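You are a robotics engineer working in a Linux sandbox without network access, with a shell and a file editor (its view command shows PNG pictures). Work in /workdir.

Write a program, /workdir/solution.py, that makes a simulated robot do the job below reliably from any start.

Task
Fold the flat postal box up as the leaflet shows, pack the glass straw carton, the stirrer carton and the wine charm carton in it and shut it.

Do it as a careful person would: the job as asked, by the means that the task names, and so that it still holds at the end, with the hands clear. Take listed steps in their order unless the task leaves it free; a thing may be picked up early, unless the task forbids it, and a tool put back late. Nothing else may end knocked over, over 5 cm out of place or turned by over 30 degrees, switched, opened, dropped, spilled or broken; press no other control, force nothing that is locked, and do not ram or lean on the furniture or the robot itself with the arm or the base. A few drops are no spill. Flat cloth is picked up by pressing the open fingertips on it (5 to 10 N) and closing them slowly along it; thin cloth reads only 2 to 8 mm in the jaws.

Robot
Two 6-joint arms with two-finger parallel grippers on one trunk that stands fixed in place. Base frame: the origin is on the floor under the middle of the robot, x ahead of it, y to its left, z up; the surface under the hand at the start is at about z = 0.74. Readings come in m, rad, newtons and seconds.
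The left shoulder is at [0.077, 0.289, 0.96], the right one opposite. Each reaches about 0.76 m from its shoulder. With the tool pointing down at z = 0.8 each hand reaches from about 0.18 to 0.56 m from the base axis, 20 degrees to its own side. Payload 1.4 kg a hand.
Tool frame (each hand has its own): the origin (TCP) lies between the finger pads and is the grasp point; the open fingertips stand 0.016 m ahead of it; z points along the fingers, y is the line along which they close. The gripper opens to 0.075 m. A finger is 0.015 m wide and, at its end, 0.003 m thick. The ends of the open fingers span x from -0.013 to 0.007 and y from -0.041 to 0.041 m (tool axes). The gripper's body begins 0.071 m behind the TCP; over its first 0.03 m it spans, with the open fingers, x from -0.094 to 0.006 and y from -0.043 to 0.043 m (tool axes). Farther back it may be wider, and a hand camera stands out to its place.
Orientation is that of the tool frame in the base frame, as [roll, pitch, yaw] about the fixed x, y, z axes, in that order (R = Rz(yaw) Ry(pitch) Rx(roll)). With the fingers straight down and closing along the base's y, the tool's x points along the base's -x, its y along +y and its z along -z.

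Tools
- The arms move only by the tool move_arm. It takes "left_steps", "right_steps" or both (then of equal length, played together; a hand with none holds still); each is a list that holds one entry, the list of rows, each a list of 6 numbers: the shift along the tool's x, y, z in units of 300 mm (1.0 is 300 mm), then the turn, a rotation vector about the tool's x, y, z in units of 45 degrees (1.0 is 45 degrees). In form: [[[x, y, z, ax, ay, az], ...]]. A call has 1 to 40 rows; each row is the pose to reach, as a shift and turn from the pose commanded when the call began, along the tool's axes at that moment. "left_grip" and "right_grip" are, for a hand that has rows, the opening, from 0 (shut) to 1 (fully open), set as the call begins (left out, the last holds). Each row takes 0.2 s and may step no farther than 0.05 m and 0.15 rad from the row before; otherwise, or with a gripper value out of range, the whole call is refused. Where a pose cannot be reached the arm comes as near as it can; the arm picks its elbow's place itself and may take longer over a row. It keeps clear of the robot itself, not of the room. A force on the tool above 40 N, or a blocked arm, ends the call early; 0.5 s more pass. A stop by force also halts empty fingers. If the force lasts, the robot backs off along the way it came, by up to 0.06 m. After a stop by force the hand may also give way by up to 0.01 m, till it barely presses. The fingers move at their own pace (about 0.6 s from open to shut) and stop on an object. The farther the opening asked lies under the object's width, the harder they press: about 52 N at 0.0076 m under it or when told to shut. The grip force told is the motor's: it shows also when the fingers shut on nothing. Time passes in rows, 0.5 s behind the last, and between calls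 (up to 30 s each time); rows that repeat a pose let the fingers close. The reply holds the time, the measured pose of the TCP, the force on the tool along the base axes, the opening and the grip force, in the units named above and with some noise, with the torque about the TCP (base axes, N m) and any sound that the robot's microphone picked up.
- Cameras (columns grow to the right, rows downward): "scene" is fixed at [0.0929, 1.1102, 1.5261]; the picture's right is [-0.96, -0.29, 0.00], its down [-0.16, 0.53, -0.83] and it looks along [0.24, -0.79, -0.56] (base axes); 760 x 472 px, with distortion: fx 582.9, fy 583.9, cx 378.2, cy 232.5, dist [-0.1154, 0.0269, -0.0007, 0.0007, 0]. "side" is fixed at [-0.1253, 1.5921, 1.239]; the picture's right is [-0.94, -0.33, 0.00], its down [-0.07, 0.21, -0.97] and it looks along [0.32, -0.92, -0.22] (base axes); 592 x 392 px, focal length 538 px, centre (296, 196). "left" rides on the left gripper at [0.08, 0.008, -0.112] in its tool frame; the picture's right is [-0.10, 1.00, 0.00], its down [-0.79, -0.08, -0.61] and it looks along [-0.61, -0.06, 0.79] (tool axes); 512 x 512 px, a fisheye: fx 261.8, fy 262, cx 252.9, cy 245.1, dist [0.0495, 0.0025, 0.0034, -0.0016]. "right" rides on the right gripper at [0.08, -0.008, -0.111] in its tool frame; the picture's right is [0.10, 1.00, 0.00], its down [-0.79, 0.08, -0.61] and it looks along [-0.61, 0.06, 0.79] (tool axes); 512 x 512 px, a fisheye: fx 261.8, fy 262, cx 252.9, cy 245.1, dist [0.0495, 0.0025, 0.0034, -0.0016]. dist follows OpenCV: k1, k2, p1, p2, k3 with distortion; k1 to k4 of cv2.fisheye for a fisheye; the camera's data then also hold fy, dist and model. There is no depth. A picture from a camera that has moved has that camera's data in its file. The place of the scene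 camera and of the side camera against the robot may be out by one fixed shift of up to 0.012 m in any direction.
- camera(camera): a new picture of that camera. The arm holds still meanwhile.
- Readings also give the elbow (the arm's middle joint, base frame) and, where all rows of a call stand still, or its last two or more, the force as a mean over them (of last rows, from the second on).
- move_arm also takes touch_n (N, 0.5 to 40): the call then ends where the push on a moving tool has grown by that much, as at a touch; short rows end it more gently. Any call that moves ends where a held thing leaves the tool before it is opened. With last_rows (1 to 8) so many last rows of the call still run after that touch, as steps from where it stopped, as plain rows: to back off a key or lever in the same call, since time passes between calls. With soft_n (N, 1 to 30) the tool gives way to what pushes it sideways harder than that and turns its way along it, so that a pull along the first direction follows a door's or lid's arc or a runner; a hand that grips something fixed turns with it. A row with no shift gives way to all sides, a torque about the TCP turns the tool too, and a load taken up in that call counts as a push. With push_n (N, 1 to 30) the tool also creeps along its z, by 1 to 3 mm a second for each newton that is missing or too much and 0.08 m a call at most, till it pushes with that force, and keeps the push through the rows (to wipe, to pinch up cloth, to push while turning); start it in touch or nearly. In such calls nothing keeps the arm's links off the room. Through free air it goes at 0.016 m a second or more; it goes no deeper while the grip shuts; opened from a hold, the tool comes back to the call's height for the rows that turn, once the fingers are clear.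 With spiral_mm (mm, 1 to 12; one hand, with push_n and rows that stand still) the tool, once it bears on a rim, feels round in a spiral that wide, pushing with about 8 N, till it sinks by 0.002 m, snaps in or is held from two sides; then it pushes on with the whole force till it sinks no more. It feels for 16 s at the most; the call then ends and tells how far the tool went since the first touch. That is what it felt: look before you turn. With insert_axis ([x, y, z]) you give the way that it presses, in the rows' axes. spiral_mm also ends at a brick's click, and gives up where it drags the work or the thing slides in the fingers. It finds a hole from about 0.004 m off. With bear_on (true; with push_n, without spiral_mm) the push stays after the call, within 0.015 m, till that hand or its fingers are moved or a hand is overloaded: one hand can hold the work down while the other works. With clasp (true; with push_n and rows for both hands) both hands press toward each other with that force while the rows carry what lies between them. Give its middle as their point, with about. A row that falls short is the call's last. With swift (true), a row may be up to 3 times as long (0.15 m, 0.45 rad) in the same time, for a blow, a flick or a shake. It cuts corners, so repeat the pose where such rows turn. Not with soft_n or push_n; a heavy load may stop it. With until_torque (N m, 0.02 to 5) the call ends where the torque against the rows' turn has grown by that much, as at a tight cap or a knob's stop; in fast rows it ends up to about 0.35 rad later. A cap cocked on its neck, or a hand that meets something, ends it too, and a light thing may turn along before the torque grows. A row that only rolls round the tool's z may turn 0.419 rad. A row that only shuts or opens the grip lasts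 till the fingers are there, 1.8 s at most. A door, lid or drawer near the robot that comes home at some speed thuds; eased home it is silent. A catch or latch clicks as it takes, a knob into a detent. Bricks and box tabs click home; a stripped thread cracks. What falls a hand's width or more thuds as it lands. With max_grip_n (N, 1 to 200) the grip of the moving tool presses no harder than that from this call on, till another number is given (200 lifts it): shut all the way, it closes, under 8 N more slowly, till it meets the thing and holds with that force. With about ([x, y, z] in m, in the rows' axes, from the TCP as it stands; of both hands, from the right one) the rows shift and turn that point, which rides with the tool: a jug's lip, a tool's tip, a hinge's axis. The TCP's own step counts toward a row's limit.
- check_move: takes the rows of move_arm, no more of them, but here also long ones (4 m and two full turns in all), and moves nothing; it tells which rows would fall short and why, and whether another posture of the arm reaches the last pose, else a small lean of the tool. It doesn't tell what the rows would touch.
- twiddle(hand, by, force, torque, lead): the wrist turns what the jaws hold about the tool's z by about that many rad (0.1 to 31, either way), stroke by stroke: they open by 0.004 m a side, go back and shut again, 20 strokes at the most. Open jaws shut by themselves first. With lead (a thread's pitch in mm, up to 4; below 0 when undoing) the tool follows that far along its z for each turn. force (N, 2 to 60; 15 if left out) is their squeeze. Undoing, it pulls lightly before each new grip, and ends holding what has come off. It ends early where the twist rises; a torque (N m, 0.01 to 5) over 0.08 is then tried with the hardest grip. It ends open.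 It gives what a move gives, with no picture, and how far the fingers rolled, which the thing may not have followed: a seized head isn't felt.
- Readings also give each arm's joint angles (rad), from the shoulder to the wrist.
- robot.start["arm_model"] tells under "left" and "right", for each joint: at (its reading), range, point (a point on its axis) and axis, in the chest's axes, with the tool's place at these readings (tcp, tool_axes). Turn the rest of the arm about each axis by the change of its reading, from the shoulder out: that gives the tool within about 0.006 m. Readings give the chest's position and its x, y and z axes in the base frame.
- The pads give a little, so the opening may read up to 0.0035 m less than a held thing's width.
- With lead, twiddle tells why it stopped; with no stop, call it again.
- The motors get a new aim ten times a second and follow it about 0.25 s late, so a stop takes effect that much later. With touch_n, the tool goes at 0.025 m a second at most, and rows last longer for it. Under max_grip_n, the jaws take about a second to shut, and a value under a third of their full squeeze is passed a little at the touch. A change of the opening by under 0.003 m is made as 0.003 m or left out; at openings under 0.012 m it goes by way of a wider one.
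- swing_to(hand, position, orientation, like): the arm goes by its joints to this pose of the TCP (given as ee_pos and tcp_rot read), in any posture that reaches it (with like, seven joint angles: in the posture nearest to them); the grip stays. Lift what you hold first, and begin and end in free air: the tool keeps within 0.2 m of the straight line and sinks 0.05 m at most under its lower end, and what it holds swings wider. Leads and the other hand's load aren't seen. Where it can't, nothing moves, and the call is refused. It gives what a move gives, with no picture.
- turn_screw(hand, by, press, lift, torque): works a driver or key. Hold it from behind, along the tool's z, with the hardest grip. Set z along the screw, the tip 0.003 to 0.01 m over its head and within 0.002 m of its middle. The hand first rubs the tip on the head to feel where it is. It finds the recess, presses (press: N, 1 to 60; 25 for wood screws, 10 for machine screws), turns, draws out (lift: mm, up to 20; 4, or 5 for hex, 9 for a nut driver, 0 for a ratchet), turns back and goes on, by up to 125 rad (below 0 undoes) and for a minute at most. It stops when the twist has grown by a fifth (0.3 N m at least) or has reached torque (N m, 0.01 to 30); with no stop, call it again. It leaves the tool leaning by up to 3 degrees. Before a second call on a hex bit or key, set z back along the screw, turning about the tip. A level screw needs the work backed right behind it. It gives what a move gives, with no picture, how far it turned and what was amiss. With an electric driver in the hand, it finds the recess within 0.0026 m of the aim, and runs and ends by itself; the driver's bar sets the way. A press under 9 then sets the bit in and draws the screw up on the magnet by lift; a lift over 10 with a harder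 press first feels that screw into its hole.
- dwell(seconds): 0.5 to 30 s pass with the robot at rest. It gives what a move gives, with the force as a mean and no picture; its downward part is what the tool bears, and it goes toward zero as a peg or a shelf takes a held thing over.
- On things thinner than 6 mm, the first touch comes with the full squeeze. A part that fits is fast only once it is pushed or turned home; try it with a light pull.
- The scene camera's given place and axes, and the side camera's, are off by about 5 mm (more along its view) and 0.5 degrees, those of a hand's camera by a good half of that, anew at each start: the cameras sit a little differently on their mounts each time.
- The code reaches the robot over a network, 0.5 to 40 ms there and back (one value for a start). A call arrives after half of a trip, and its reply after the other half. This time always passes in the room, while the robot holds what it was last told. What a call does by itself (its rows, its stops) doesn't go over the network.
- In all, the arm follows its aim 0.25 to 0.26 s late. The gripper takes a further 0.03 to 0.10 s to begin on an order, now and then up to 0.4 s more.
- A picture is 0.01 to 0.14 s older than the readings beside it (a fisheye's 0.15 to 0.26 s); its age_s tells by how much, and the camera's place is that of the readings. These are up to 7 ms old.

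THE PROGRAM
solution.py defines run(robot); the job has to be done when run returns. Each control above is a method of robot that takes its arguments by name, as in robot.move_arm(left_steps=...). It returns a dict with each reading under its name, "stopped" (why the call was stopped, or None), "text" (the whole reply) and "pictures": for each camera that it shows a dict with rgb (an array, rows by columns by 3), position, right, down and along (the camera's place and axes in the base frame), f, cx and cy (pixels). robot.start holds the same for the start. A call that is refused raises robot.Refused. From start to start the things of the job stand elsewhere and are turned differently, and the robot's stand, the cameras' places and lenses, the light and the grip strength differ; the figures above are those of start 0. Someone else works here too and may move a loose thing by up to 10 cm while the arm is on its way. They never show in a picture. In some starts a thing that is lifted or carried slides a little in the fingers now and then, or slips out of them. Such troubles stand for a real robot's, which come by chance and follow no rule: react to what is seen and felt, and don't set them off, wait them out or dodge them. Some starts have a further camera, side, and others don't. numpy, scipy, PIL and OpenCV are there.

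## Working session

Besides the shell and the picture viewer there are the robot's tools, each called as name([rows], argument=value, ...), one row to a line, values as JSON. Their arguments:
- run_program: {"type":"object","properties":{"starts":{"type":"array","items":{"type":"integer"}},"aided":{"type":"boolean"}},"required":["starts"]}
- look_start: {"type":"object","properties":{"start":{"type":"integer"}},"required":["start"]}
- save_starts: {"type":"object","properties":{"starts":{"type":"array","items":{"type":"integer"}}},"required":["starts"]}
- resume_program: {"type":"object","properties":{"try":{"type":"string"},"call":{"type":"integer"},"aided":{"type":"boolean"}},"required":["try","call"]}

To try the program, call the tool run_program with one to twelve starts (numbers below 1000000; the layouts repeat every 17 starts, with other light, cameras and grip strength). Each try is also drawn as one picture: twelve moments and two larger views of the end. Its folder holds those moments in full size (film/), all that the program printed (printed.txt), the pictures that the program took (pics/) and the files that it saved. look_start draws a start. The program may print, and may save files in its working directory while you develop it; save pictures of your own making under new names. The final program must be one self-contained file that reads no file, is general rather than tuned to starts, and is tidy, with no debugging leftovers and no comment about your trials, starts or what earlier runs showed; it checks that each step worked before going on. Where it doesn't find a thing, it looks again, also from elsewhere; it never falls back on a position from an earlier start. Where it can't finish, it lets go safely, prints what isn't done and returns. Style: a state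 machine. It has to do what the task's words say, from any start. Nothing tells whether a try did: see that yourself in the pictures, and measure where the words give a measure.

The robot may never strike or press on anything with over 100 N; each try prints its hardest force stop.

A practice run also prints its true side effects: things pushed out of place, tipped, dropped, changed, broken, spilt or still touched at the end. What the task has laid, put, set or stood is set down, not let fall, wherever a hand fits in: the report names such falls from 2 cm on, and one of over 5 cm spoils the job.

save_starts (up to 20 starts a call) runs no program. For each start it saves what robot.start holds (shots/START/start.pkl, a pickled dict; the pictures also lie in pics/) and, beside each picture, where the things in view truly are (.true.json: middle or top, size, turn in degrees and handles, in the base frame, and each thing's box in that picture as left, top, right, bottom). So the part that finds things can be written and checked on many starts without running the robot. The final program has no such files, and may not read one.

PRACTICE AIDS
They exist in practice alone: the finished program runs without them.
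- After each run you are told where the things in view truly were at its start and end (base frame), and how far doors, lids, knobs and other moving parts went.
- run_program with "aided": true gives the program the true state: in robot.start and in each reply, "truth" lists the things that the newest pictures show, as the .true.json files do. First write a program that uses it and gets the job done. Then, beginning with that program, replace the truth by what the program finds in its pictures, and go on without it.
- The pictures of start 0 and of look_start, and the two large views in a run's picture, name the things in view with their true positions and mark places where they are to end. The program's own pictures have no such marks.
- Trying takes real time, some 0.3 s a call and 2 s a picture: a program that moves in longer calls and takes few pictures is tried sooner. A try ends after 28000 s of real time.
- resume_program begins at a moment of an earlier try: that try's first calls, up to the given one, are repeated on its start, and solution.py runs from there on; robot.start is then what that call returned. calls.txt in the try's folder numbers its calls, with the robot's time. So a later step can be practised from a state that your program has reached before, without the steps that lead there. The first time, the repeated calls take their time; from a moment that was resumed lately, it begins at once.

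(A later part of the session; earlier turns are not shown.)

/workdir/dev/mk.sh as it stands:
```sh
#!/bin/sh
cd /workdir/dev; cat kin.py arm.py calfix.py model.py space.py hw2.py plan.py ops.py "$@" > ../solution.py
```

```bash
cd /workdir; ls; ls src; wc -l src/[a-h]*_*.py; cat src/mk.sh
```

```text
__pycache__
bak
dev
pics
runs
shots
solution.py
src
start0
v
a_geometry.py
aid.py
aid_old.py
b_arm.py
c_box.py
d1_camera.py
d2_edges.py
d3_tracker.py
d4_scene.py
d_room.py
e2_eyes.py
e_motion.py
f_planner.py
forces.py
g_steps.py
h_job.py
ld.py
lg.py
mk.sh
mont.py
off.py
rec.py
rp.py
stub.py
sub.py
t0.py
t1.py
t10.py
t11.py
t12.py
t2.py
t3.py
t4.py
t5.py
t6.py
t7.py
t8.py
t9.py
tab.py
tr.py
truth.py
v1.py
v10.py
v11.py
v12.py
v13.py
v14.py
v15.py
v16.py
v17.py
v18.py
v2.py
v20.py
v21.py
v22.py
v23.py
v24.py
v25.py
v26.py
v3.py
v4.py
v5.py
v6.py
v7.py
v8.py
v9.py
variants.py
voff.py
x.py
   126 src/a_geometry.py
    78 src/aid_old.py
   247 src/b_arm.py
   101 src/c_box.py
   155 src/d1_camera.py
   151 src/d2_edges.py
   264 src/d3_tracker.py
   170 src/d4_scene.py
    54 src/d_room.py
   179 src/e2_eyes.py
   223 src/e_motion.py
   218 src/f_planner.py
   421 src/g_steps.py
   469 src/h_job.py
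  2856 total
#!/bin/sh
# mk.sh [extra dev files]
cd /workdir/src
python3 - "$@" <<'P'
import sys
parts='a_geometry b_arm c_box d1_camera d2_edges d3_tracker d_room d4_scene e_motion f_planner g_steps e2_eyes h_job'.split()
text='\n\n\n'.join(open(f).read().strip('\n') for f in [p+'.py' for p in parts]+sys.argv[1:])+'\n'
compile(text,'solution.py','exec'); open('../solution.py','w').write(text)
P
```

```bash
cd /workdir/src; cat a_geometry.py b_arm.py
```

```text
"""Fold a flat postal box, pack three cartons in it and shut it.

The parts, in their order: geometry, the arms, the model of the box, sight, motion,
the planner, the steps that it chooses among, and the state machine that does the job.
Lengths are in metres and forces in newtons; joints are in radians, other angles in degrees.
"""
import re
from collections import Counter, defaultdict, namedtuple
from contextlib import suppress
from copy import copy
from functools import cached_property, lru_cache, partial
from itertools import product

import cv2
import numpy as np
from scipy import ndimage
from scipy.spatial.distance import cdist
from scipy.spatial.transform import Rotation
from scipy.stats import siegelslopes

# ======================================================================== geometry

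X, Y, UP = np.eye(3)
NOTHING = np.zeros(3)
TABLE = 0.74


class Trouble(Exception):
    """A step cannot go on as it was planned."""


class Hopeless(Trouble):
    """A step has been tried as often as makes sense."""


def norm(vectors):
    return np.sqrt(np.square(vectors).sum(-1))


def dot(a, b):
    return (a * b).sum(-1)


def unit(vectors):
    return vectors / norm(vectors)[..., None]


def cross(a, b):
    a, b = np.asarray(a), np.asarray(b)
    return a[..., [1, 2, 0]] * b[..., [2, 0, 1]] - a[..., [2, 0, 1]] * b[..., [1, 2, 0]]


def rotation(vector):
    return cv2.Rodrigues(np.array(vector, float))[0]


def rotation_vector(axes):
    return cv2.Rodrigues(np.array(axes))[0].ravel()


def about(axis, degrees):
    return rotation(axis * np.radians(degrees))


def spin(axis, radians):
    """Rotations about the coordinate axis with that number, for an array of angles."""
    i, j = (axis + 1) % 3, (axis + 2) % 3
    axes = np.zeros(np.shape(radians) + (3, 3))
    axes[..., axis, axis] = 1
    axes[..., i, i] = axes[..., j, j] = np.cos(radians)
    axes[..., j, i] = np.sin(radians)
    axes[..., i, j] = -axes[..., j, i]
    return axes


def pose(point, axes=np.eye(3)):
    matrix = np.zeros(np.shape(point)[:-1] + (4, 4))
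    matrix[..., :3, :3], matrix[..., :3, 3], matrix[..., 3, 3] = axes, point, 1
    return matrix


def nudge(change):
    """The pose that is given as a shift and a rotation vector."""
    return pose(change[:3], rotation(change[3:]))


def inverse(matrix):
    return np.linalg.inv(matrix)


def apply(matrix, points):
    """Carry one point or a list of points by a pose, or by each of an array of poses."""
    points = np.asarray(points, float)
    origin = matrix[..., :3, 3] if points.ndim == 1 else matrix[..., None, :3, 3]
    return points @ matrix[..., :3, :3].swapaxes(-1, -2) + origin


def frame(z, x):
    z = unit(z)
    x = unit(x - z * (x @ z))
    return np.column_stack([x, cross(z, x), z])


def on_table(place):
    """The pose of what lies on the table at (x, y, heading)."""
    place = np.asarray(place, float)
    return pose(place * [1, 1, 0] + UP * TABLE, spin(2, np.radians(place[..., 2])))


def azimuth(direction):
    return np.degrees(np.arctan2(direction[1], direction[0]))


def wrap(degrees):
    return (degrees + 180) % 360 - 180


def place_of(matrix):
    return np.array([matrix[0, 3], matrix[1, 3], azimuth(matrix[:3, 0])])


def effort(start, goals):
    """How far the outer parts of the box have to go between places."""
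    return np.hypot(norm((goals - start)[..., :2]), np.radians(wrap((goals - start)[..., 2])) * 0.2)


# ======================================================================== the arms

SIDE = {'left': 1, 'right': -1}
OTHER = {'left': 'right', 'right': 'left'}
SHOULDER = {hand: np.array([0.06, 0.3 * side, 0.96]) for hand, side in SIDE.items()}
LIMITS = np.array([[-2.58, -1.535, 0.035, -1.535, 0.035, -2.059],
                   [3.01, 2.059, 3.054, 1.535, 3.106, 2.059]])
UPPER_ARM, FOREARM, WRIST = 0.264, np.array([0.245, 0, 0.06]), 0.074
FLANGE, TOOL = about(Y, 90), np.array([0.044, 0, 0.1663])
TIP = np.array([0, 0, 0.015])
WIDE = 0.075
DOWN = frame(-UP, -X)

STIFFNESS = np.array([80, 80, 80, 11, 10.5, 10])            # N m per rad that the command is ahead
DRAG = np.array([4.5, 12.5, 9, 8, 8.5, 6]) * 1e-3           # rad by which friction keeps a joint behind
FLEX = np.array([1.5, 0.7, 0.7, 4.3, 2.8, 3]) * 1e-3        # rad per N m that the readings do not show
PLAY = np.array([3.3, 0.6, 0, 0.2, 1.1, 0.4]) * 1e-3        # rad of backlash
MASSES = np.array([1.3, 0.9, 0.45, 0.35, 0.65])

# An arm's faults: the zeros of its joints, then shift and turn of its shoulder and of its camera's mount.
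USUAL_FAULTS = np.r_[np.zeros(8), -0.002, -0.002, -0.015, np.zeros(7)]
FAULT_SPREAD = np.r_[8, 14, 10, 33, 26, 30, 9, 3, 3, 4, 5, 2, 3, 2, 3, 5, 5, 5] * 1e-3

Links = namedtuple('Links', 'shoulder elbow wrist centre wrist_axes tool')


def limit_margin(joints):
    return np.minimum(joints - LIMITS[0], LIMITS[1] - joints).min(-1)


def solve_arm(hand, tool):
    """The joints for tool poses, and how far these are from a limit (below 0: out of reach)."""
    side, axes = SIDE[hand], tool[..., :3, :3]
    centre = tool[..., :3, 3] - axes @ TOOL - SHOULDER[hand]
    swing = np.arctan2(centre[..., 1], centre[..., 0])
    local = spin(2, -swing) @ axes @ FLANGE.T
    pitch = (np.arctan2(-local[..., 2, 0], local[..., 0, 0]) + np.pi / 2) % (2 * np.pi) - np.pi / 2
    yaw = np.arcsin(np.clip(local[..., 1, 0], -1, 1))
    roll = np.arctan2(-local[..., 1, 2], local[..., 1, 1])
    out = norm(centre[..., :2]) - 0.02 - WRIST * np.cos(pitch)
    up = centre[..., 2] + WRIST * np.sin(pitch)
    span, forearm = np.hypot(out, up), norm(FOREARM)
    bend = np.arccos(np.clip((span ** 2 - UPPER_ARM ** 2 - forearm ** 2) / (2 * UPPER_ARM * forearm), -1, 1))
    lift = np.arctan2(out, up) - np.arctan2(forearm * np.sin(bend), UPPER_ARM + forearm * np.cos(bend))
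    elbow = bend + np.arctan2(FOREARM[2], FOREARM[0])
    joints = np.stack([-side * swing, lift, elbow, pitch - lift - elbow + np.pi / 2,
                       np.pi / 2 + side * yaw, -side * roll], -1)
    return joints, np.minimum(limit_margin(joints), (UPPER_ARM + forearm - 0.009 - span) * 10)


def links_at(hand, joints):
    side = SIDE[hand]
    swing, lift, elbow, pitch, yaw, roll = np.moveaxis(joints, -1, 0)
    base = spin(2, -side * swing)
    forearm = base @ spin(1, lift + elbow - np.pi / 2)
    wrist_axes = forearm @ spin(1, pitch)
    axes = wrist_axes @ spin(2, side * (yaw - np.pi / 2)) @ spin(0, -side * roll) @ FLANGE
    shoulder = SHOULDER[hand] + base[..., 0] * 0.02
    elbow = shoulder + (base @ spin(1, lift))[..., 2] * UPPER_ARM
    wrist = elbow + forearm @ FOREARM
    centre = wrist + wrist_axes[..., 0] * WRIST
    return Links(shoulder, elbow, wrist, centre, wrist_axes, pose(centre + axes @ TOOL, axes))


def joint_lines(hand, links):
    """The axes of the six joints, and a point on each."""
    side, level = SIDE[hand], links.wrist_axes[..., 1]
    axes = -side * UP, level, level, level, side * links.wrist_axes[..., 2], -side * links.tool[..., :3, 2]
    points = SHOULDER[hand], links.shoulder, links.elbow, links.wrist, links.centre, links.centre
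    return np.stack(np.broadcast_arrays(*axes), -2), np.stack(np.broadcast_arrays(*points), -2)


def jacobian(hand, joints):
    """One row for each joint: the shift and the turn that it gives the tool."""
    links = links_at(hand, joints)
    axes, points = joint_lines(hand, links)
    return np.concatenate([cross(axes, links.tool[..., None, :3, 3] - points), axes], -1)


def weight_torques(hand, joints):
    links = links_at(hand, joints)
    axes, points = joint_lines(hand, links)
    middles = np.vstack([(points[1:4] + points[2:5]) / 2, links.centre + links.tool[:3, 2] * 0.02,
                         apply(links.tool, [-0.038, 0, -0.09])])
    levers = np.array([MASSES[j:] @ (middles[j:] - points[j + 1]) for j in range(5)])
    return np.r_[0, (cross(levers, -9.81 * UP) * axes[1:]).sum(1)]


def shoulder_fault(hand, faults):
    turn = rotation(faults[9:12])
    return pose(SHOULDER[hand] + faults[6:9] - turn @ SHOULDER[hand], turn)


def true_tool(hand, faults, joints):
    return shoulder_fault(hand, faults) @ links_at(hand, joints + faults[:6]).tool


def _gripper_balls():
    """Rows of x, y, z, radius, and the side to which the ball goes as the jaws open."""
    balls = []
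    for z, thickness, belly, count in ((0.013, 0.003, -0.005, 2), (0, 0.005, -0.016, 2), (-0.018, 0.009, -0.031, 3),
                                       (-0.038, 0.016, -0.048, 4), (-0.056, 0.024, -0.05, 3)):
        radius = thickness / 2
        balls += [(x, side * radius, z, radius, side)
                  for x in np.linspace(belly + radius, 0.007 - radius, count) for side in (1, -1)]
    balls += [(x, y, -0.085, 0.019, 0) for x in (-0.078, -0.044, -0.01) for y in (-0.028, 0, 0.028)]
    balls += [(-0.044, 0, -0.12, 0.033, 0), (-0.044, 0, -0.16, 0.036, 0), (0.01, 0, -0.122, 0.012, 0),
              (0.04, 0, -0.122, 0.012, 0), (0.085, 0, -0.118, 0.024, 0)]
    return np.array(balls)


# For keeping clear, an arm is a set of balls: first the fingers, then the rest of the gripper, then the links.
GRIPPER = _gripper_balls()
FINGERS = np.count_nonzero(GRIPPER[:, 4])
RADII = np.r_[GRIPPER[:, 3], 0.035, 0.036, 0.04, [0.036] * 5, [0.045] * 4]
BULK = np.r_[0:FINGERS:3, FINGERS:len(RADII)]


def gripper_balls(tool, opening):
    return apply(tool, GRIPPER[:, :3] + np.multiply.outer(opening / 2, GRIPPER[:, 4:] * Y))


def arm_balls(hand, joints, opening):
    shoulder, elbow, wrist, centre, wrist_axes, tool = links_at(hand, joints)
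    knee = elbow + 0.03 * unit(elbow - (shoulder + wrist) / 2)
    balls = [centre + wrist_axes[..., 2] * 0.05, (wrist + centre) / 2 + wrist_axes[..., 2] * 0.03, wrist]
    balls += [wrist + (knee - wrist) * share for share in np.linspace(0.15, 0.95, 5)]
    balls += [elbow + (shoulder - elbow) * share for share in np.linspace(0, 0.6, 4)]
    return np.concatenate([gripper_balls(tool, opening), np.stack(balls, -2)], -2)


def apart(arms, others):
    """The gap between each arm of `arms` (..., balls, 3) and the nearest of all the `others`."""
    balls, others = arms[..., BULK, :], others[..., BULK, :].reshape(-1, 3)
    gaps = cdist(balls.reshape(-1, 3), others) - np.resize(RADII[BULK], len(others))
    return (gaps.min(1).reshape(balls.shape[:-1]) - RADII[BULK]).min(-1)


class Way:
    """The tool's point `at` stands at `point`, with the tool's `axes`, and pushes with `force` and `torque`."""

    def __init__(self, point, axes, force=NOTHING, at=TIP, torque=NOTHING):
        self.point, self.axes, self.force, self.at, self.torque = np.array(point, float), axes, force, at, torque

    @property
    def tool(self):
        return pose(self.point - self.axes @ self.at, self.axes)

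    @property
    def wrench(self):
        return np.concatenate([self.force, cross(self.axes @ self.at, self.force) + self.torque])

    def within(self, matrix):
        axes = matrix[:3, :3]
        return Way(apply(matrix, self.point), axes @ self.axes, axes @ self.force, self.at, axes @ self.torque)

    def shifted(self, shift=NOTHING):
        """This way, shifted and without its push."""
        return Way(self.point + shift, self.axes, at=self.at)

    def pushing(self, force):
        return Way(self.point, self.axes, force, self.at)

    def adjusted(self, shift, force=NOTHING):
        return Way(self.point + shift, self.axes, self.force + force, self.at, self.torque)

    def withdrawn(self, distance):
        return self.shifted(-self.axes[:, 2] * distance)

    def toward(self, goal, share):
        point = apply(self.tool, goal.at)
        torque = self.torque + cross(self.point - point, self.force)
        axes = rotation(rotation_vector(goal.axes @ self.axes.T) * share) @ self.axes
        return Way(point + (goal.point - point) * share, axes, self.force + (goal.force - self.force) * share,
                   goal.at, torque + (goal.torque - torque) * share)

    def steps_to(self, goal, step, turn):
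        """Ways up to the goal, of which none is far from the last or pushes much harder."""
        ramp = 1 if norm(self.force) < 1.5 and norm(goal.force) < 4.5 else 2.5
        count = max(1, norm(goal.point - apply(self.tool, goal.at)) / step, norm(goal.force - self.force) / ramp,
                    norm(goal.tool[:3, 3] - self.tool[:3, 3]) / 0.03,
                    norm(rotation_vector(goal.axes @ self.axes.T)) / turn)
        count = int(np.ceil(count - 1e-6))
        return [self.toward(goal, (k + 1) / count) for k in range(count)]


def way_of(tool):
    return Way(apply(tool, TIP), tool[:3, :3])


class Arm:
    """Where an arm truly is, and what has to be commanded to bring it somewhere."""

    def __init__(self, hand, reply):
        self.hand, self.faults = hand, USUAL_FAULTS.copy()
        self.sense, self.grip = np.zeros(6), WIDE
        self.read(reply)
        self.forget_aim()

    def read(self, reply):
        axes = Rotation.from_euler('xyz', reply[self.hand + '_tcp_rot']).as_matrix()
        self.reading = pose(reply[self.hand + '_ee_pos'], axes)
        self.joints = solve_arm(self.hand, self.reading)[0]
        self.opening = reply[self.hand + '_opening']

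    def forget_aim(self):
        """Take the readings for the command, as the robot does after a stop."""
        self.command, self.aimed, self.torques, self.adrift = self.reading, self.joints, np.zeros(6), True
        self.way = way_of(self.tool)

    @property
    def bent_joints(self):
        return self.joints + FLEX * (weight_torques(self.hand, self.joints) - self.torques) - PLAY * self.sense

    @property
    def tool(self):
        return true_tool(self.hand, self.faults, self.bent_joints)

    @property
    def point(self):
        """Where the point of the tool that is being steered has got to."""
        return apply(self.tool, self.way.at)

    @property
    def balls(self):
        """The arm as it stands and as it is commanded: the robot keeps the other arm clear of both."""
        return arm_balls(self.hand, solve_arm(self.hand, np.array([self.way.tool, self.command]))[0], self.opening)

    @property
    def true_balls(self):
        balls = arm_balls(self.hand, self.bent_joints + self.faults[:6], self.opening)
        return apply(shoulder_fault(self.hand, self.faults), balls)

    def camera_correction(self, faults):
        """What carries the hand camera's pose, as it is given, to the true one."""
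        return true_tool(self.hand, faults, self.bent_joints) @ nudge(faults[12:]) @ inverse(self.reading)

    def aim(self, way, sense=None):
        """The pose to command for a way; it makes up for the arm's faults, friction and give."""
        joints = solve_arm(self.hand, inverse(shoulder_fault(self.hand, self.faults)) @ way.tool)[0] - self.faults[:6]
        self.torques = jacobian(self.hand, joints) @ way.wrench
        joints = joints - FLEX * (weight_torques(self.hand, joints) - self.torques)
        self.sense = np.clip(self.sense + ((joints - self.aimed) / 0.002 if sense is None else sense), -1, 1)
        self.aimed, self.way = joints, way
        return links_at(self.hand, joints + (DRAG + PLAY) * self.sense + self.torques / STIFFNESS).tool
```

```bash
cd /workdir/src; cat c_box.py d1_camera.py d_room.py
```

```text
# ======================================================================== the box
# The box's frame lies under the middle of its floor: x points to the lid, y to the left side, z up.
# A panel is given as it lies in the flat blank; its angle counts from there, toward the inside.
# The floor's own angle tips the whole box over its front crease.

CARD = 0.003
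Panel = namedtuple('Panel', 'parent crease axis outline')
Hinge = namedtuple('Hinge', 'point outward normal axis')


def _panels():
    def mirrored(points):
        return [(x, -y) for x, y in points][::-1]

    def whole(half):
        return half + mirrored(half)

    side = [(-0.0732, 0.1015), (0.0732, 0.1015), (0.0732, 0.1548), (-0.0732, 0.1548)]
    back_ear = [(0.0732, 0.1035), (0.132, 0.1035), (0.132, 0.1425), (0.112, 0.1535), (0.0732, 0.1535)]
    front_ear = [(-x, y) for x, y in back_ear][::-1]
    wing = [(0.134, 0.097), (0.266, 0.097), (0.249, 0.142), (0.187, 0.142), (0.171, 0.135), (0.156, 0.125),
            (0.143, 0.112)]
    inner = [(-0.1363, 0.0985), (-0.188, 0.0975), (-0.188, 0.074), (-0.191, 0.072), (-0.191, 0.042), (-0.188, 0.04)]
    table = {
        'floor': (None, (-0.0766, 0), -Y, whole([(0.0766, 0.1015), (-0.0766, 0.1015)])),
        'side_l': ('floor', (0, 0.1015), X, side),
        'side_r': ('floor', (0, -0.1015), -X, mirrored(side)),
        'ear_lf': ('side_l', (-0.0732, 0), Y, front_ear),
        'ear_rf': ('side_r', (-0.0732, 0), Y, mirrored(front_ear)),
        'ear_lb': ('side_l', (0.0732, 0), -Y, back_ear),
        'ear_rb': ('side_r', (0.0732, 0), -Y, mirrored(back_ear)),
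        'front': ('floor', (-0.0766, 0), Y, whole([(-0.0766, 0.1025), (-0.1296, 0.1025)])),
        'top': ('front', (-0.1296, 0), Y, whole([(-0.1296, 0.0985), (-0.1363, 0.0985)])),
        'inner': ('top', (-0.1363, 0), Y, whole(inner)),
        'back': ('floor', (0.0766, 0), -Y, whole([(0.1297, 0.1015), (0.0766, 0.1015)])),
        'lid': ('back', (0.1297, 0), -Y, whole([(0.273, 0.097), (0.1297, 0.097)])),
        'wing_l': ('lid', (0, 0.097), X, wing),
        'wing_r': ('lid', (0, -0.097), -X, mirrored(wing)),
        'flap': ('lid', (0.273, 0), -Y, whole([(0.318, 0.079), (0.273, 0.091)])),
    }
    return {name: Panel(parent, np.array([*crease, CARD / 2]), axis, np.array(outline))
            for name, (parent, crease, axis, outline) in table.items()}


PANELS = _panels()
NUMBER = {name: number for number, name in enumerate(PANELS)}
HINGES = list(PANELS)[1:]
SIDES, WINGS = ('side_l', 'side_r'), ('wing_l', 'wing_r')
EARS = ('ear_lf', 'ear_rf', 'ear_lb', 'ear_rb')
FRONT_WALL = ('front', 'top', 'inner')
PANEL_LOW = np.array([[*panel.outline.min(0), 0] for panel in PANELS.values()])
PANEL_HIGH = np.array([[*panel.outline.max(0), CARD] for panel in PANELS.values()])


def panel_poses(angles):
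    """For each panel, the pose that carries it from the flat blank to its place in the box's frame."""
    return _panel_poses(tuple(angles.get(name, 0) for name in PANELS))


@lru_cache(4000)
def _panel_poses(angles):
    poses = []
    for panel, angle in zip(PANELS.values(), angles):
        turn, parent = about(panel.axis, angle), poses[NUMBER[panel.parent]] if panel.parent else np.eye(4)
        poses.append(parent @ pose(panel.crease - turn @ panel.crease, turn))
    return np.array(poses)


def panel_pose(name, angles):
    return panel_poses(angles)[NUMBER[name]]


def hinge(name, angles):
    """A point of a panel's crease, the way from there to its free edge, its inner normal and its axis."""
    matrix, panel = panel_pose(name, angles), PANELS[name]
    axis, normal = matrix[:3, :3] @ panel.axis, matrix[:3, 2]
    return Hinge(apply(matrix, panel.crease), cross(normal, axis), normal, axis)


def with_children(name):
    return [name] + [member for child in HINGES if PANELS[child].parent == name for member in with_children(child)]


def panel_gaps(points, poses):
    """How far points (..., n, 3) are from each of the panels at poses (..., panels, 4, 4): (..., panels, n)."""
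    local = (points[..., None, :, :] - poses[..., None, :3, 3]) @ poses[..., :3, :3]
    beyond = np.maximum(PANEL_LOW[:, None] - local, local - PANEL_HIGH[:, None])
    return norm(np.maximum(beyond, 0)) + np.minimum(beyond.max(-1), 0)


def outline_points(angles):
    """Points round all the panels, in the box's frame."""
    points = []
    for panel, matrix in zip(PANELS.values(), panel_poses(angles)):
        for a, b in zip(panel.outline, np.roll(panel.outline, -1, 0)):
            line = np.linspace(a, b, int(norm(b - a) / 0.04) + 1, endpoint=False)
            points.append(apply(matrix, np.c_[line, np.zeros(len(line))]))
    points = np.vstack(points)
    return points[np.unique(np.round(points / 0.012), axis=0, return_index=True)[1]]




# ======================================================================== pictures

LENS = np.array([0.08, 0, -0.112])
CARD_TINT, GREY_TINT = np.array([[0.22, 0.4], [0.05, 0.15]])
SCALES = (1, 2, 4)


def sample(image, pixels):
    """The image's values at pixels (..., 2); 0 outside it."""
    flat = pixels.reshape(-1, 2).astype(np.float32)
    values = cv2.remap(image, np.resize(flat, (len(flat) // 500 + 1, 500, 2)), None, cv2.INTER_LINEAR)
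    return values.reshape(-1, *image.shape[2:])[:len(flat)].reshape(pixels.shape[:-1] + image.shape[2:])


def blur(image, sigma):
    return cv2.GaussianBlur(image.astype(np.float32), (0, 0), sigma)


def shrunk(mask, pixels):
    return cv2.erode(np.uint8(mask), cv2.getStructuringElement(cv2.MORPH_ELLIPSE, (2 * pixels + 1,) * 2)) > 0


def grown(mask, pixels):
    return ~shrunk(~mask, pixels)


def patches(mask, least_area):
    """The connected parts of a mask, the largest first."""
    _, labels, sizes, _ = cv2.connectedComponentsWithStats(np.uint8(mask))
    areas = sizes[1:, cv2.CC_STAT_AREA]
    return [labels == number + 1 for number in np.argsort(-areas)[:np.count_nonzero(areas >= least_area)]]


def joined(masks, like):
    return np.any([np.zeros_like(like), *masks], 0)


class View:
    """A picture, the pose of its camera, and what its pixels show.

    `shade` is the logarithm of brightness. `tint` holds the logarithms of red over green and of green over blue,
    freed of the camera's cast.
    """

    def __init__(self, name, picture, arms):
        self.name, self.arm = name, copy(arms.get(name))
        self.given = pose(picture['position'], frame(np.array(picture['along']), np.array(picture['right'])))
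        self.pose = self.arm.camera_correction(self.arm.faults) @ self.given if self.arm else self.given
        self.focus = np.array([picture['f'], picture.get('fy', picture['f'])])
        self.centre = np.array([picture['cx'], picture['cy']])
        k = picture.get('dist', np.zeros(5))
        if picture.get('model') == 'fisheye':
            self.angles = np.linspace(0, 1.6, 200)
            self.radii = self.angles * np.polyval([*k[::-1], 1], self.angles ** 2)
        else:
            self.angles = np.linspace(0, 0.9, 200)
            self.radii = np.tan(self.angles) * np.polyval([k[4], k[1], k[0], 1], np.tan(self.angles) ** 2)
        self.rgb = picture['rgb'].astype(np.float32) + 4
        self.open = ~self.covered(arms.values()) & grown(blur(self.rgb.max(2), 2) > 22, 1)
        self.shade, self.tint = np.log(self.rgb.mean(2)), -np.diff(np.log(blur(self.rgb, 0.8)))
        spots = self.project(np.mgrid[0.25:0.6:30j, -0.05:0.45:30j, TABLE:TABLE:1j].reshape(3, -1).T)
        spots = spots[self.shows(self.open, spots)]
        if len(spots):
            self.tint -= np.float32(np.median(sample(self.tint, spots), 0) - CARD_TINT)

    def moved_to(self, camera_pose):
        """The same picture, as if it had been taken from there."""
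        view = copy(self)
        view.pose, view.slopes = camera_pose, self.slopes
        return view

    @property
    def eye(self):
        return self.pose[:3, 3]

    def project(self, points):
        local = (points - self.eye) @ self.pose[:3, :3]
        aside = norm(local[..., :2]) + 1e-9
        radius = np.interp(np.arctan2(aside, local[..., 2]), self.angles, self.radii)
        return local[..., :2] * (radius / aside)[..., None] * self.focus + self.centre

    def rays(self, pixels):
        aside = (pixels - self.centre) / self.focus
        radius = norm(aside)[..., None] + 1e-9
        angle = np.interp(radius, self.radii, self.angles)
        return np.concatenate([aside / radius * np.sin(angle), np.cos(angle)], -1) @ self.pose[:3, :3].T

    def on_level(self, pixels, height):
        rays = self.rays(pixels)
        return self.eye + rays * (height - self.eye[2]) / np.minimum(rays[..., 2:], -0.01)

    @staticmethod
    def shows(mask, pixels):
        return sample(np.uint8(mask), pixels) > 0

    def covered(self, arms):
        """The pixels that the arms hide."""
        height, width = self.rgb.shape[:2]
        balls = np.vstack([arm.true_balls for arm in arms]) - self.eye
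        radii = np.tile(RADII + np.interp(RADII, [0.002, 0.012, 0.019], [0, 0.006, 0]), len(arms))
        radii += 0.002 + 0.025 * norm(balls)
        far = norm(balls) > radii + 0.005
        rays = self.rays(np.stack(np.meshgrid(np.arange(1.5, width, 4), np.arange(1.5, height, 4)), -1))
        inside = (rays @ unit(balls[far]).T - np.sqrt(1 - (radii / norm(balls))[far] ** 2)).max(-1)
        return cv2.resize(inside, (width, height)) > 0

    @cached_property
    def brown(self):
        """The pixels that show card or wood."""
        red, yellow = np.moveaxis(blur(self.tint, 1), -1, 0)
        return self.open & (red + yellow > 0.33) & (red > 0.04) & (yellow > 0.15) & (yellow < red + 0.32)

    def colours(self, sigma):
        """The hue and the strength of the pixels' colours."""
        colour = blur(self.tint, sigma) - GREY_TINT
        return azimuth(np.moveaxis(colour, -1, 0)), norm(colour)

    @cached_property
    def table(self):
        """The pixels that surely show the table or card, and not the floor, which is yellower."""
        hue, _ = self.colours(3)
        mask = shrunk(self.brown & (blur(self.tint.sum(2), 1.5) > 0.47) & (hue < 61), 1)
        pixels = np.stack(np.meshgrid(*map(np.arange, mask.shape[::-1])), -1)
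        return joined(patches(mask, 4000), mask) & (self.rays(pixels)[..., 2] < -0.3)

    @cached_property
    def slopes(self):
        """Slopes of shade, redness and depth of colour; curvatures of shade at three scales; and where they hold."""
        valid = shrunk(grown(self.brown, 2), 3) & self.open
        planes = np.dstack([self.shade, self.tint[..., 0], self.tint.sum(2)])
        filled = blur(planes * valid[..., None], 4) / (blur(valid, 4)[..., None] + 1e-6)
        shade, red, depth = np.moveaxis(np.where(valid[..., None], planes, filled), -1, 0)

        def derivative(plane, sigma, dx, dy):
            return cv2.Sobel(blur(plane, sigma), -1, dx, dy, ksize=1 if dx * dy == 0 else 3) * (
                sigma ** (dx + dy) / (4 if dx * dy else 1 if dx + dy == 2 else 2))

        first = [derivative(plane, sigma, *order) for plane, sigma in ((shade, 1), (red, 1.8), (depth, 1.3))
                 for order in ((1, 0), (0, 1))]
        second = [derivative(shade, sigma, *order) for sigma in SCALES for order in ((2, 0), (1, 1), (0, 2))]
        return cv2.merge(first + second + [np.float32(shrunk(valid, 2))])

    @cached_property
    def cardness(self):
        """From -1 on wood to 1 on card, which is less red than the wood near it, or of a deeper colour in shade."""
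        def local(plane, mask, sigma):
            return ndimage.uniform_filter(plane * mask, sigma) / (ndimage.uniform_filter(np.float32(mask), sigma) + 1e-4)

        brown = self.brown & (self.colours(3)[0] < 62)
        red, depth = local(self.tint[..., 0], brown, 7), local(self.tint.sum(2), brown, 5)
        paler = local(red - 0.3 * depth, brown & (depth < 0.8), 220) - (red - 0.3 * depth)
        values = np.clip(np.maximum(paler / 0.015, (depth - 0.8) / 0.1), -1, 1)
        return np.float32(np.where(brown, values, -0.5 * self.open))


# ======================================================================== what stands round the box

CELL, CORNER = 0.01, np.array([-0.1, -0.8, TABLE])
CELLS = CORNER + (np.moveaxis(np.indices((110, 170, 32)), 0, -1) + 0.5) * CELL
COLUMNS, LEVELS = CELLS[:, :, 0], CELLS[0, 0, :, 2] - TABLE
BODY = (CELLS[..., 0] < 0.165) & (np.abs(CELLS[..., 1]) < 0.515) & (np.abs(CELLS[..., 2] - 0.862) < 0.048)
TALLEST = np.where(COLUMNS[..., 0] > 0.58, 0.25, 0.05)      # only the leaflet, at the back, stands upright


class Room:
    """How far each place over the table is from the robot's body and from the things on the table."""

    def __init__(self, heights, edge):
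        """`heights` tells how high each column is filled; the table's near edge is x = edge[0] * y + edge[1]."""
        self.heights, self.edge = heights, edge
        self.distances = (ndimage.distance_transform_edt((LEVELS > heights[..., None]) & ~BODY) - 0.5) * CELL

    @classmethod
    def carved(cls, views):
        """The room that is left when all is cut away through which some view shows the table or the flat blank."""
        levels, heights = np.r_[0, LEVELS[2::2]], np.full(COLUMNS.shape[:2], np.inf)
        points = np.float32(COLUMNS[:, :, None] * [1, 1, 0] + np.multiply.outer(TABLE + levels, UP))
        for view in views:
            free = view.shows(view.table, view.project(points))
            heights = np.minimum(heights, np.where(free, levels, np.inf).min(-1))
        bare, (x, y, _) = heights == 0, np.moveaxis(COLUMNS, -1, 0)
        rows = np.flatnonzero(bare.any(0) & (np.abs(y[0] - 0.1) < 0.5))
        if len(rows) < 20:
            raise Trouble('too little of the table is to be seen')
        edge = siegelslopes(x[bare.argmax(0)[rows], 0] - CELL, y[0, rows])[:2]
        heights = np.minimum(heights, TALLEST) * (x > np.polyval(edge, y))
        return cls(ndimage.grey_opening(heights, 4), edge)

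    def with_tray(self, middle):
        """The pictures do not show how low the tray is, but the cartons that lie on it do."""
        on_tray = norm(COLUMNS[..., :2] - middle[:2]) < 0.17
        return Room(np.where(on_tray, np.minimum(self.heights, 0.027), self.heights), self.edge)

    def with_cartons(self, cartons):
        heights = self.heights
        for carton in cartons:
            under = (np.abs(apply(inverse(carton.pose), COLUMNS)) < carton.size / 2 + 0.005)[..., :2].all(-1)
            heights = np.maximum(heights, under * (carton.size[2] + 0.007))
        return Room(heights, self.edge)

    def gaps(self, points):
        index = np.clip(((points - CORNER) / CELL).astype(int), 0, np.array(self.distances.shape) - 1)
        overhead = np.maximum(points[..., 2] - TABLE - LEVELS[-1], 0)
        return self.distances[index[..., 0], index[..., 1], index[..., 2]] + overhead

    def behind_edge(self, points):
        return points[..., 0] - np.polyval(self.edge, points[..., 1])
```

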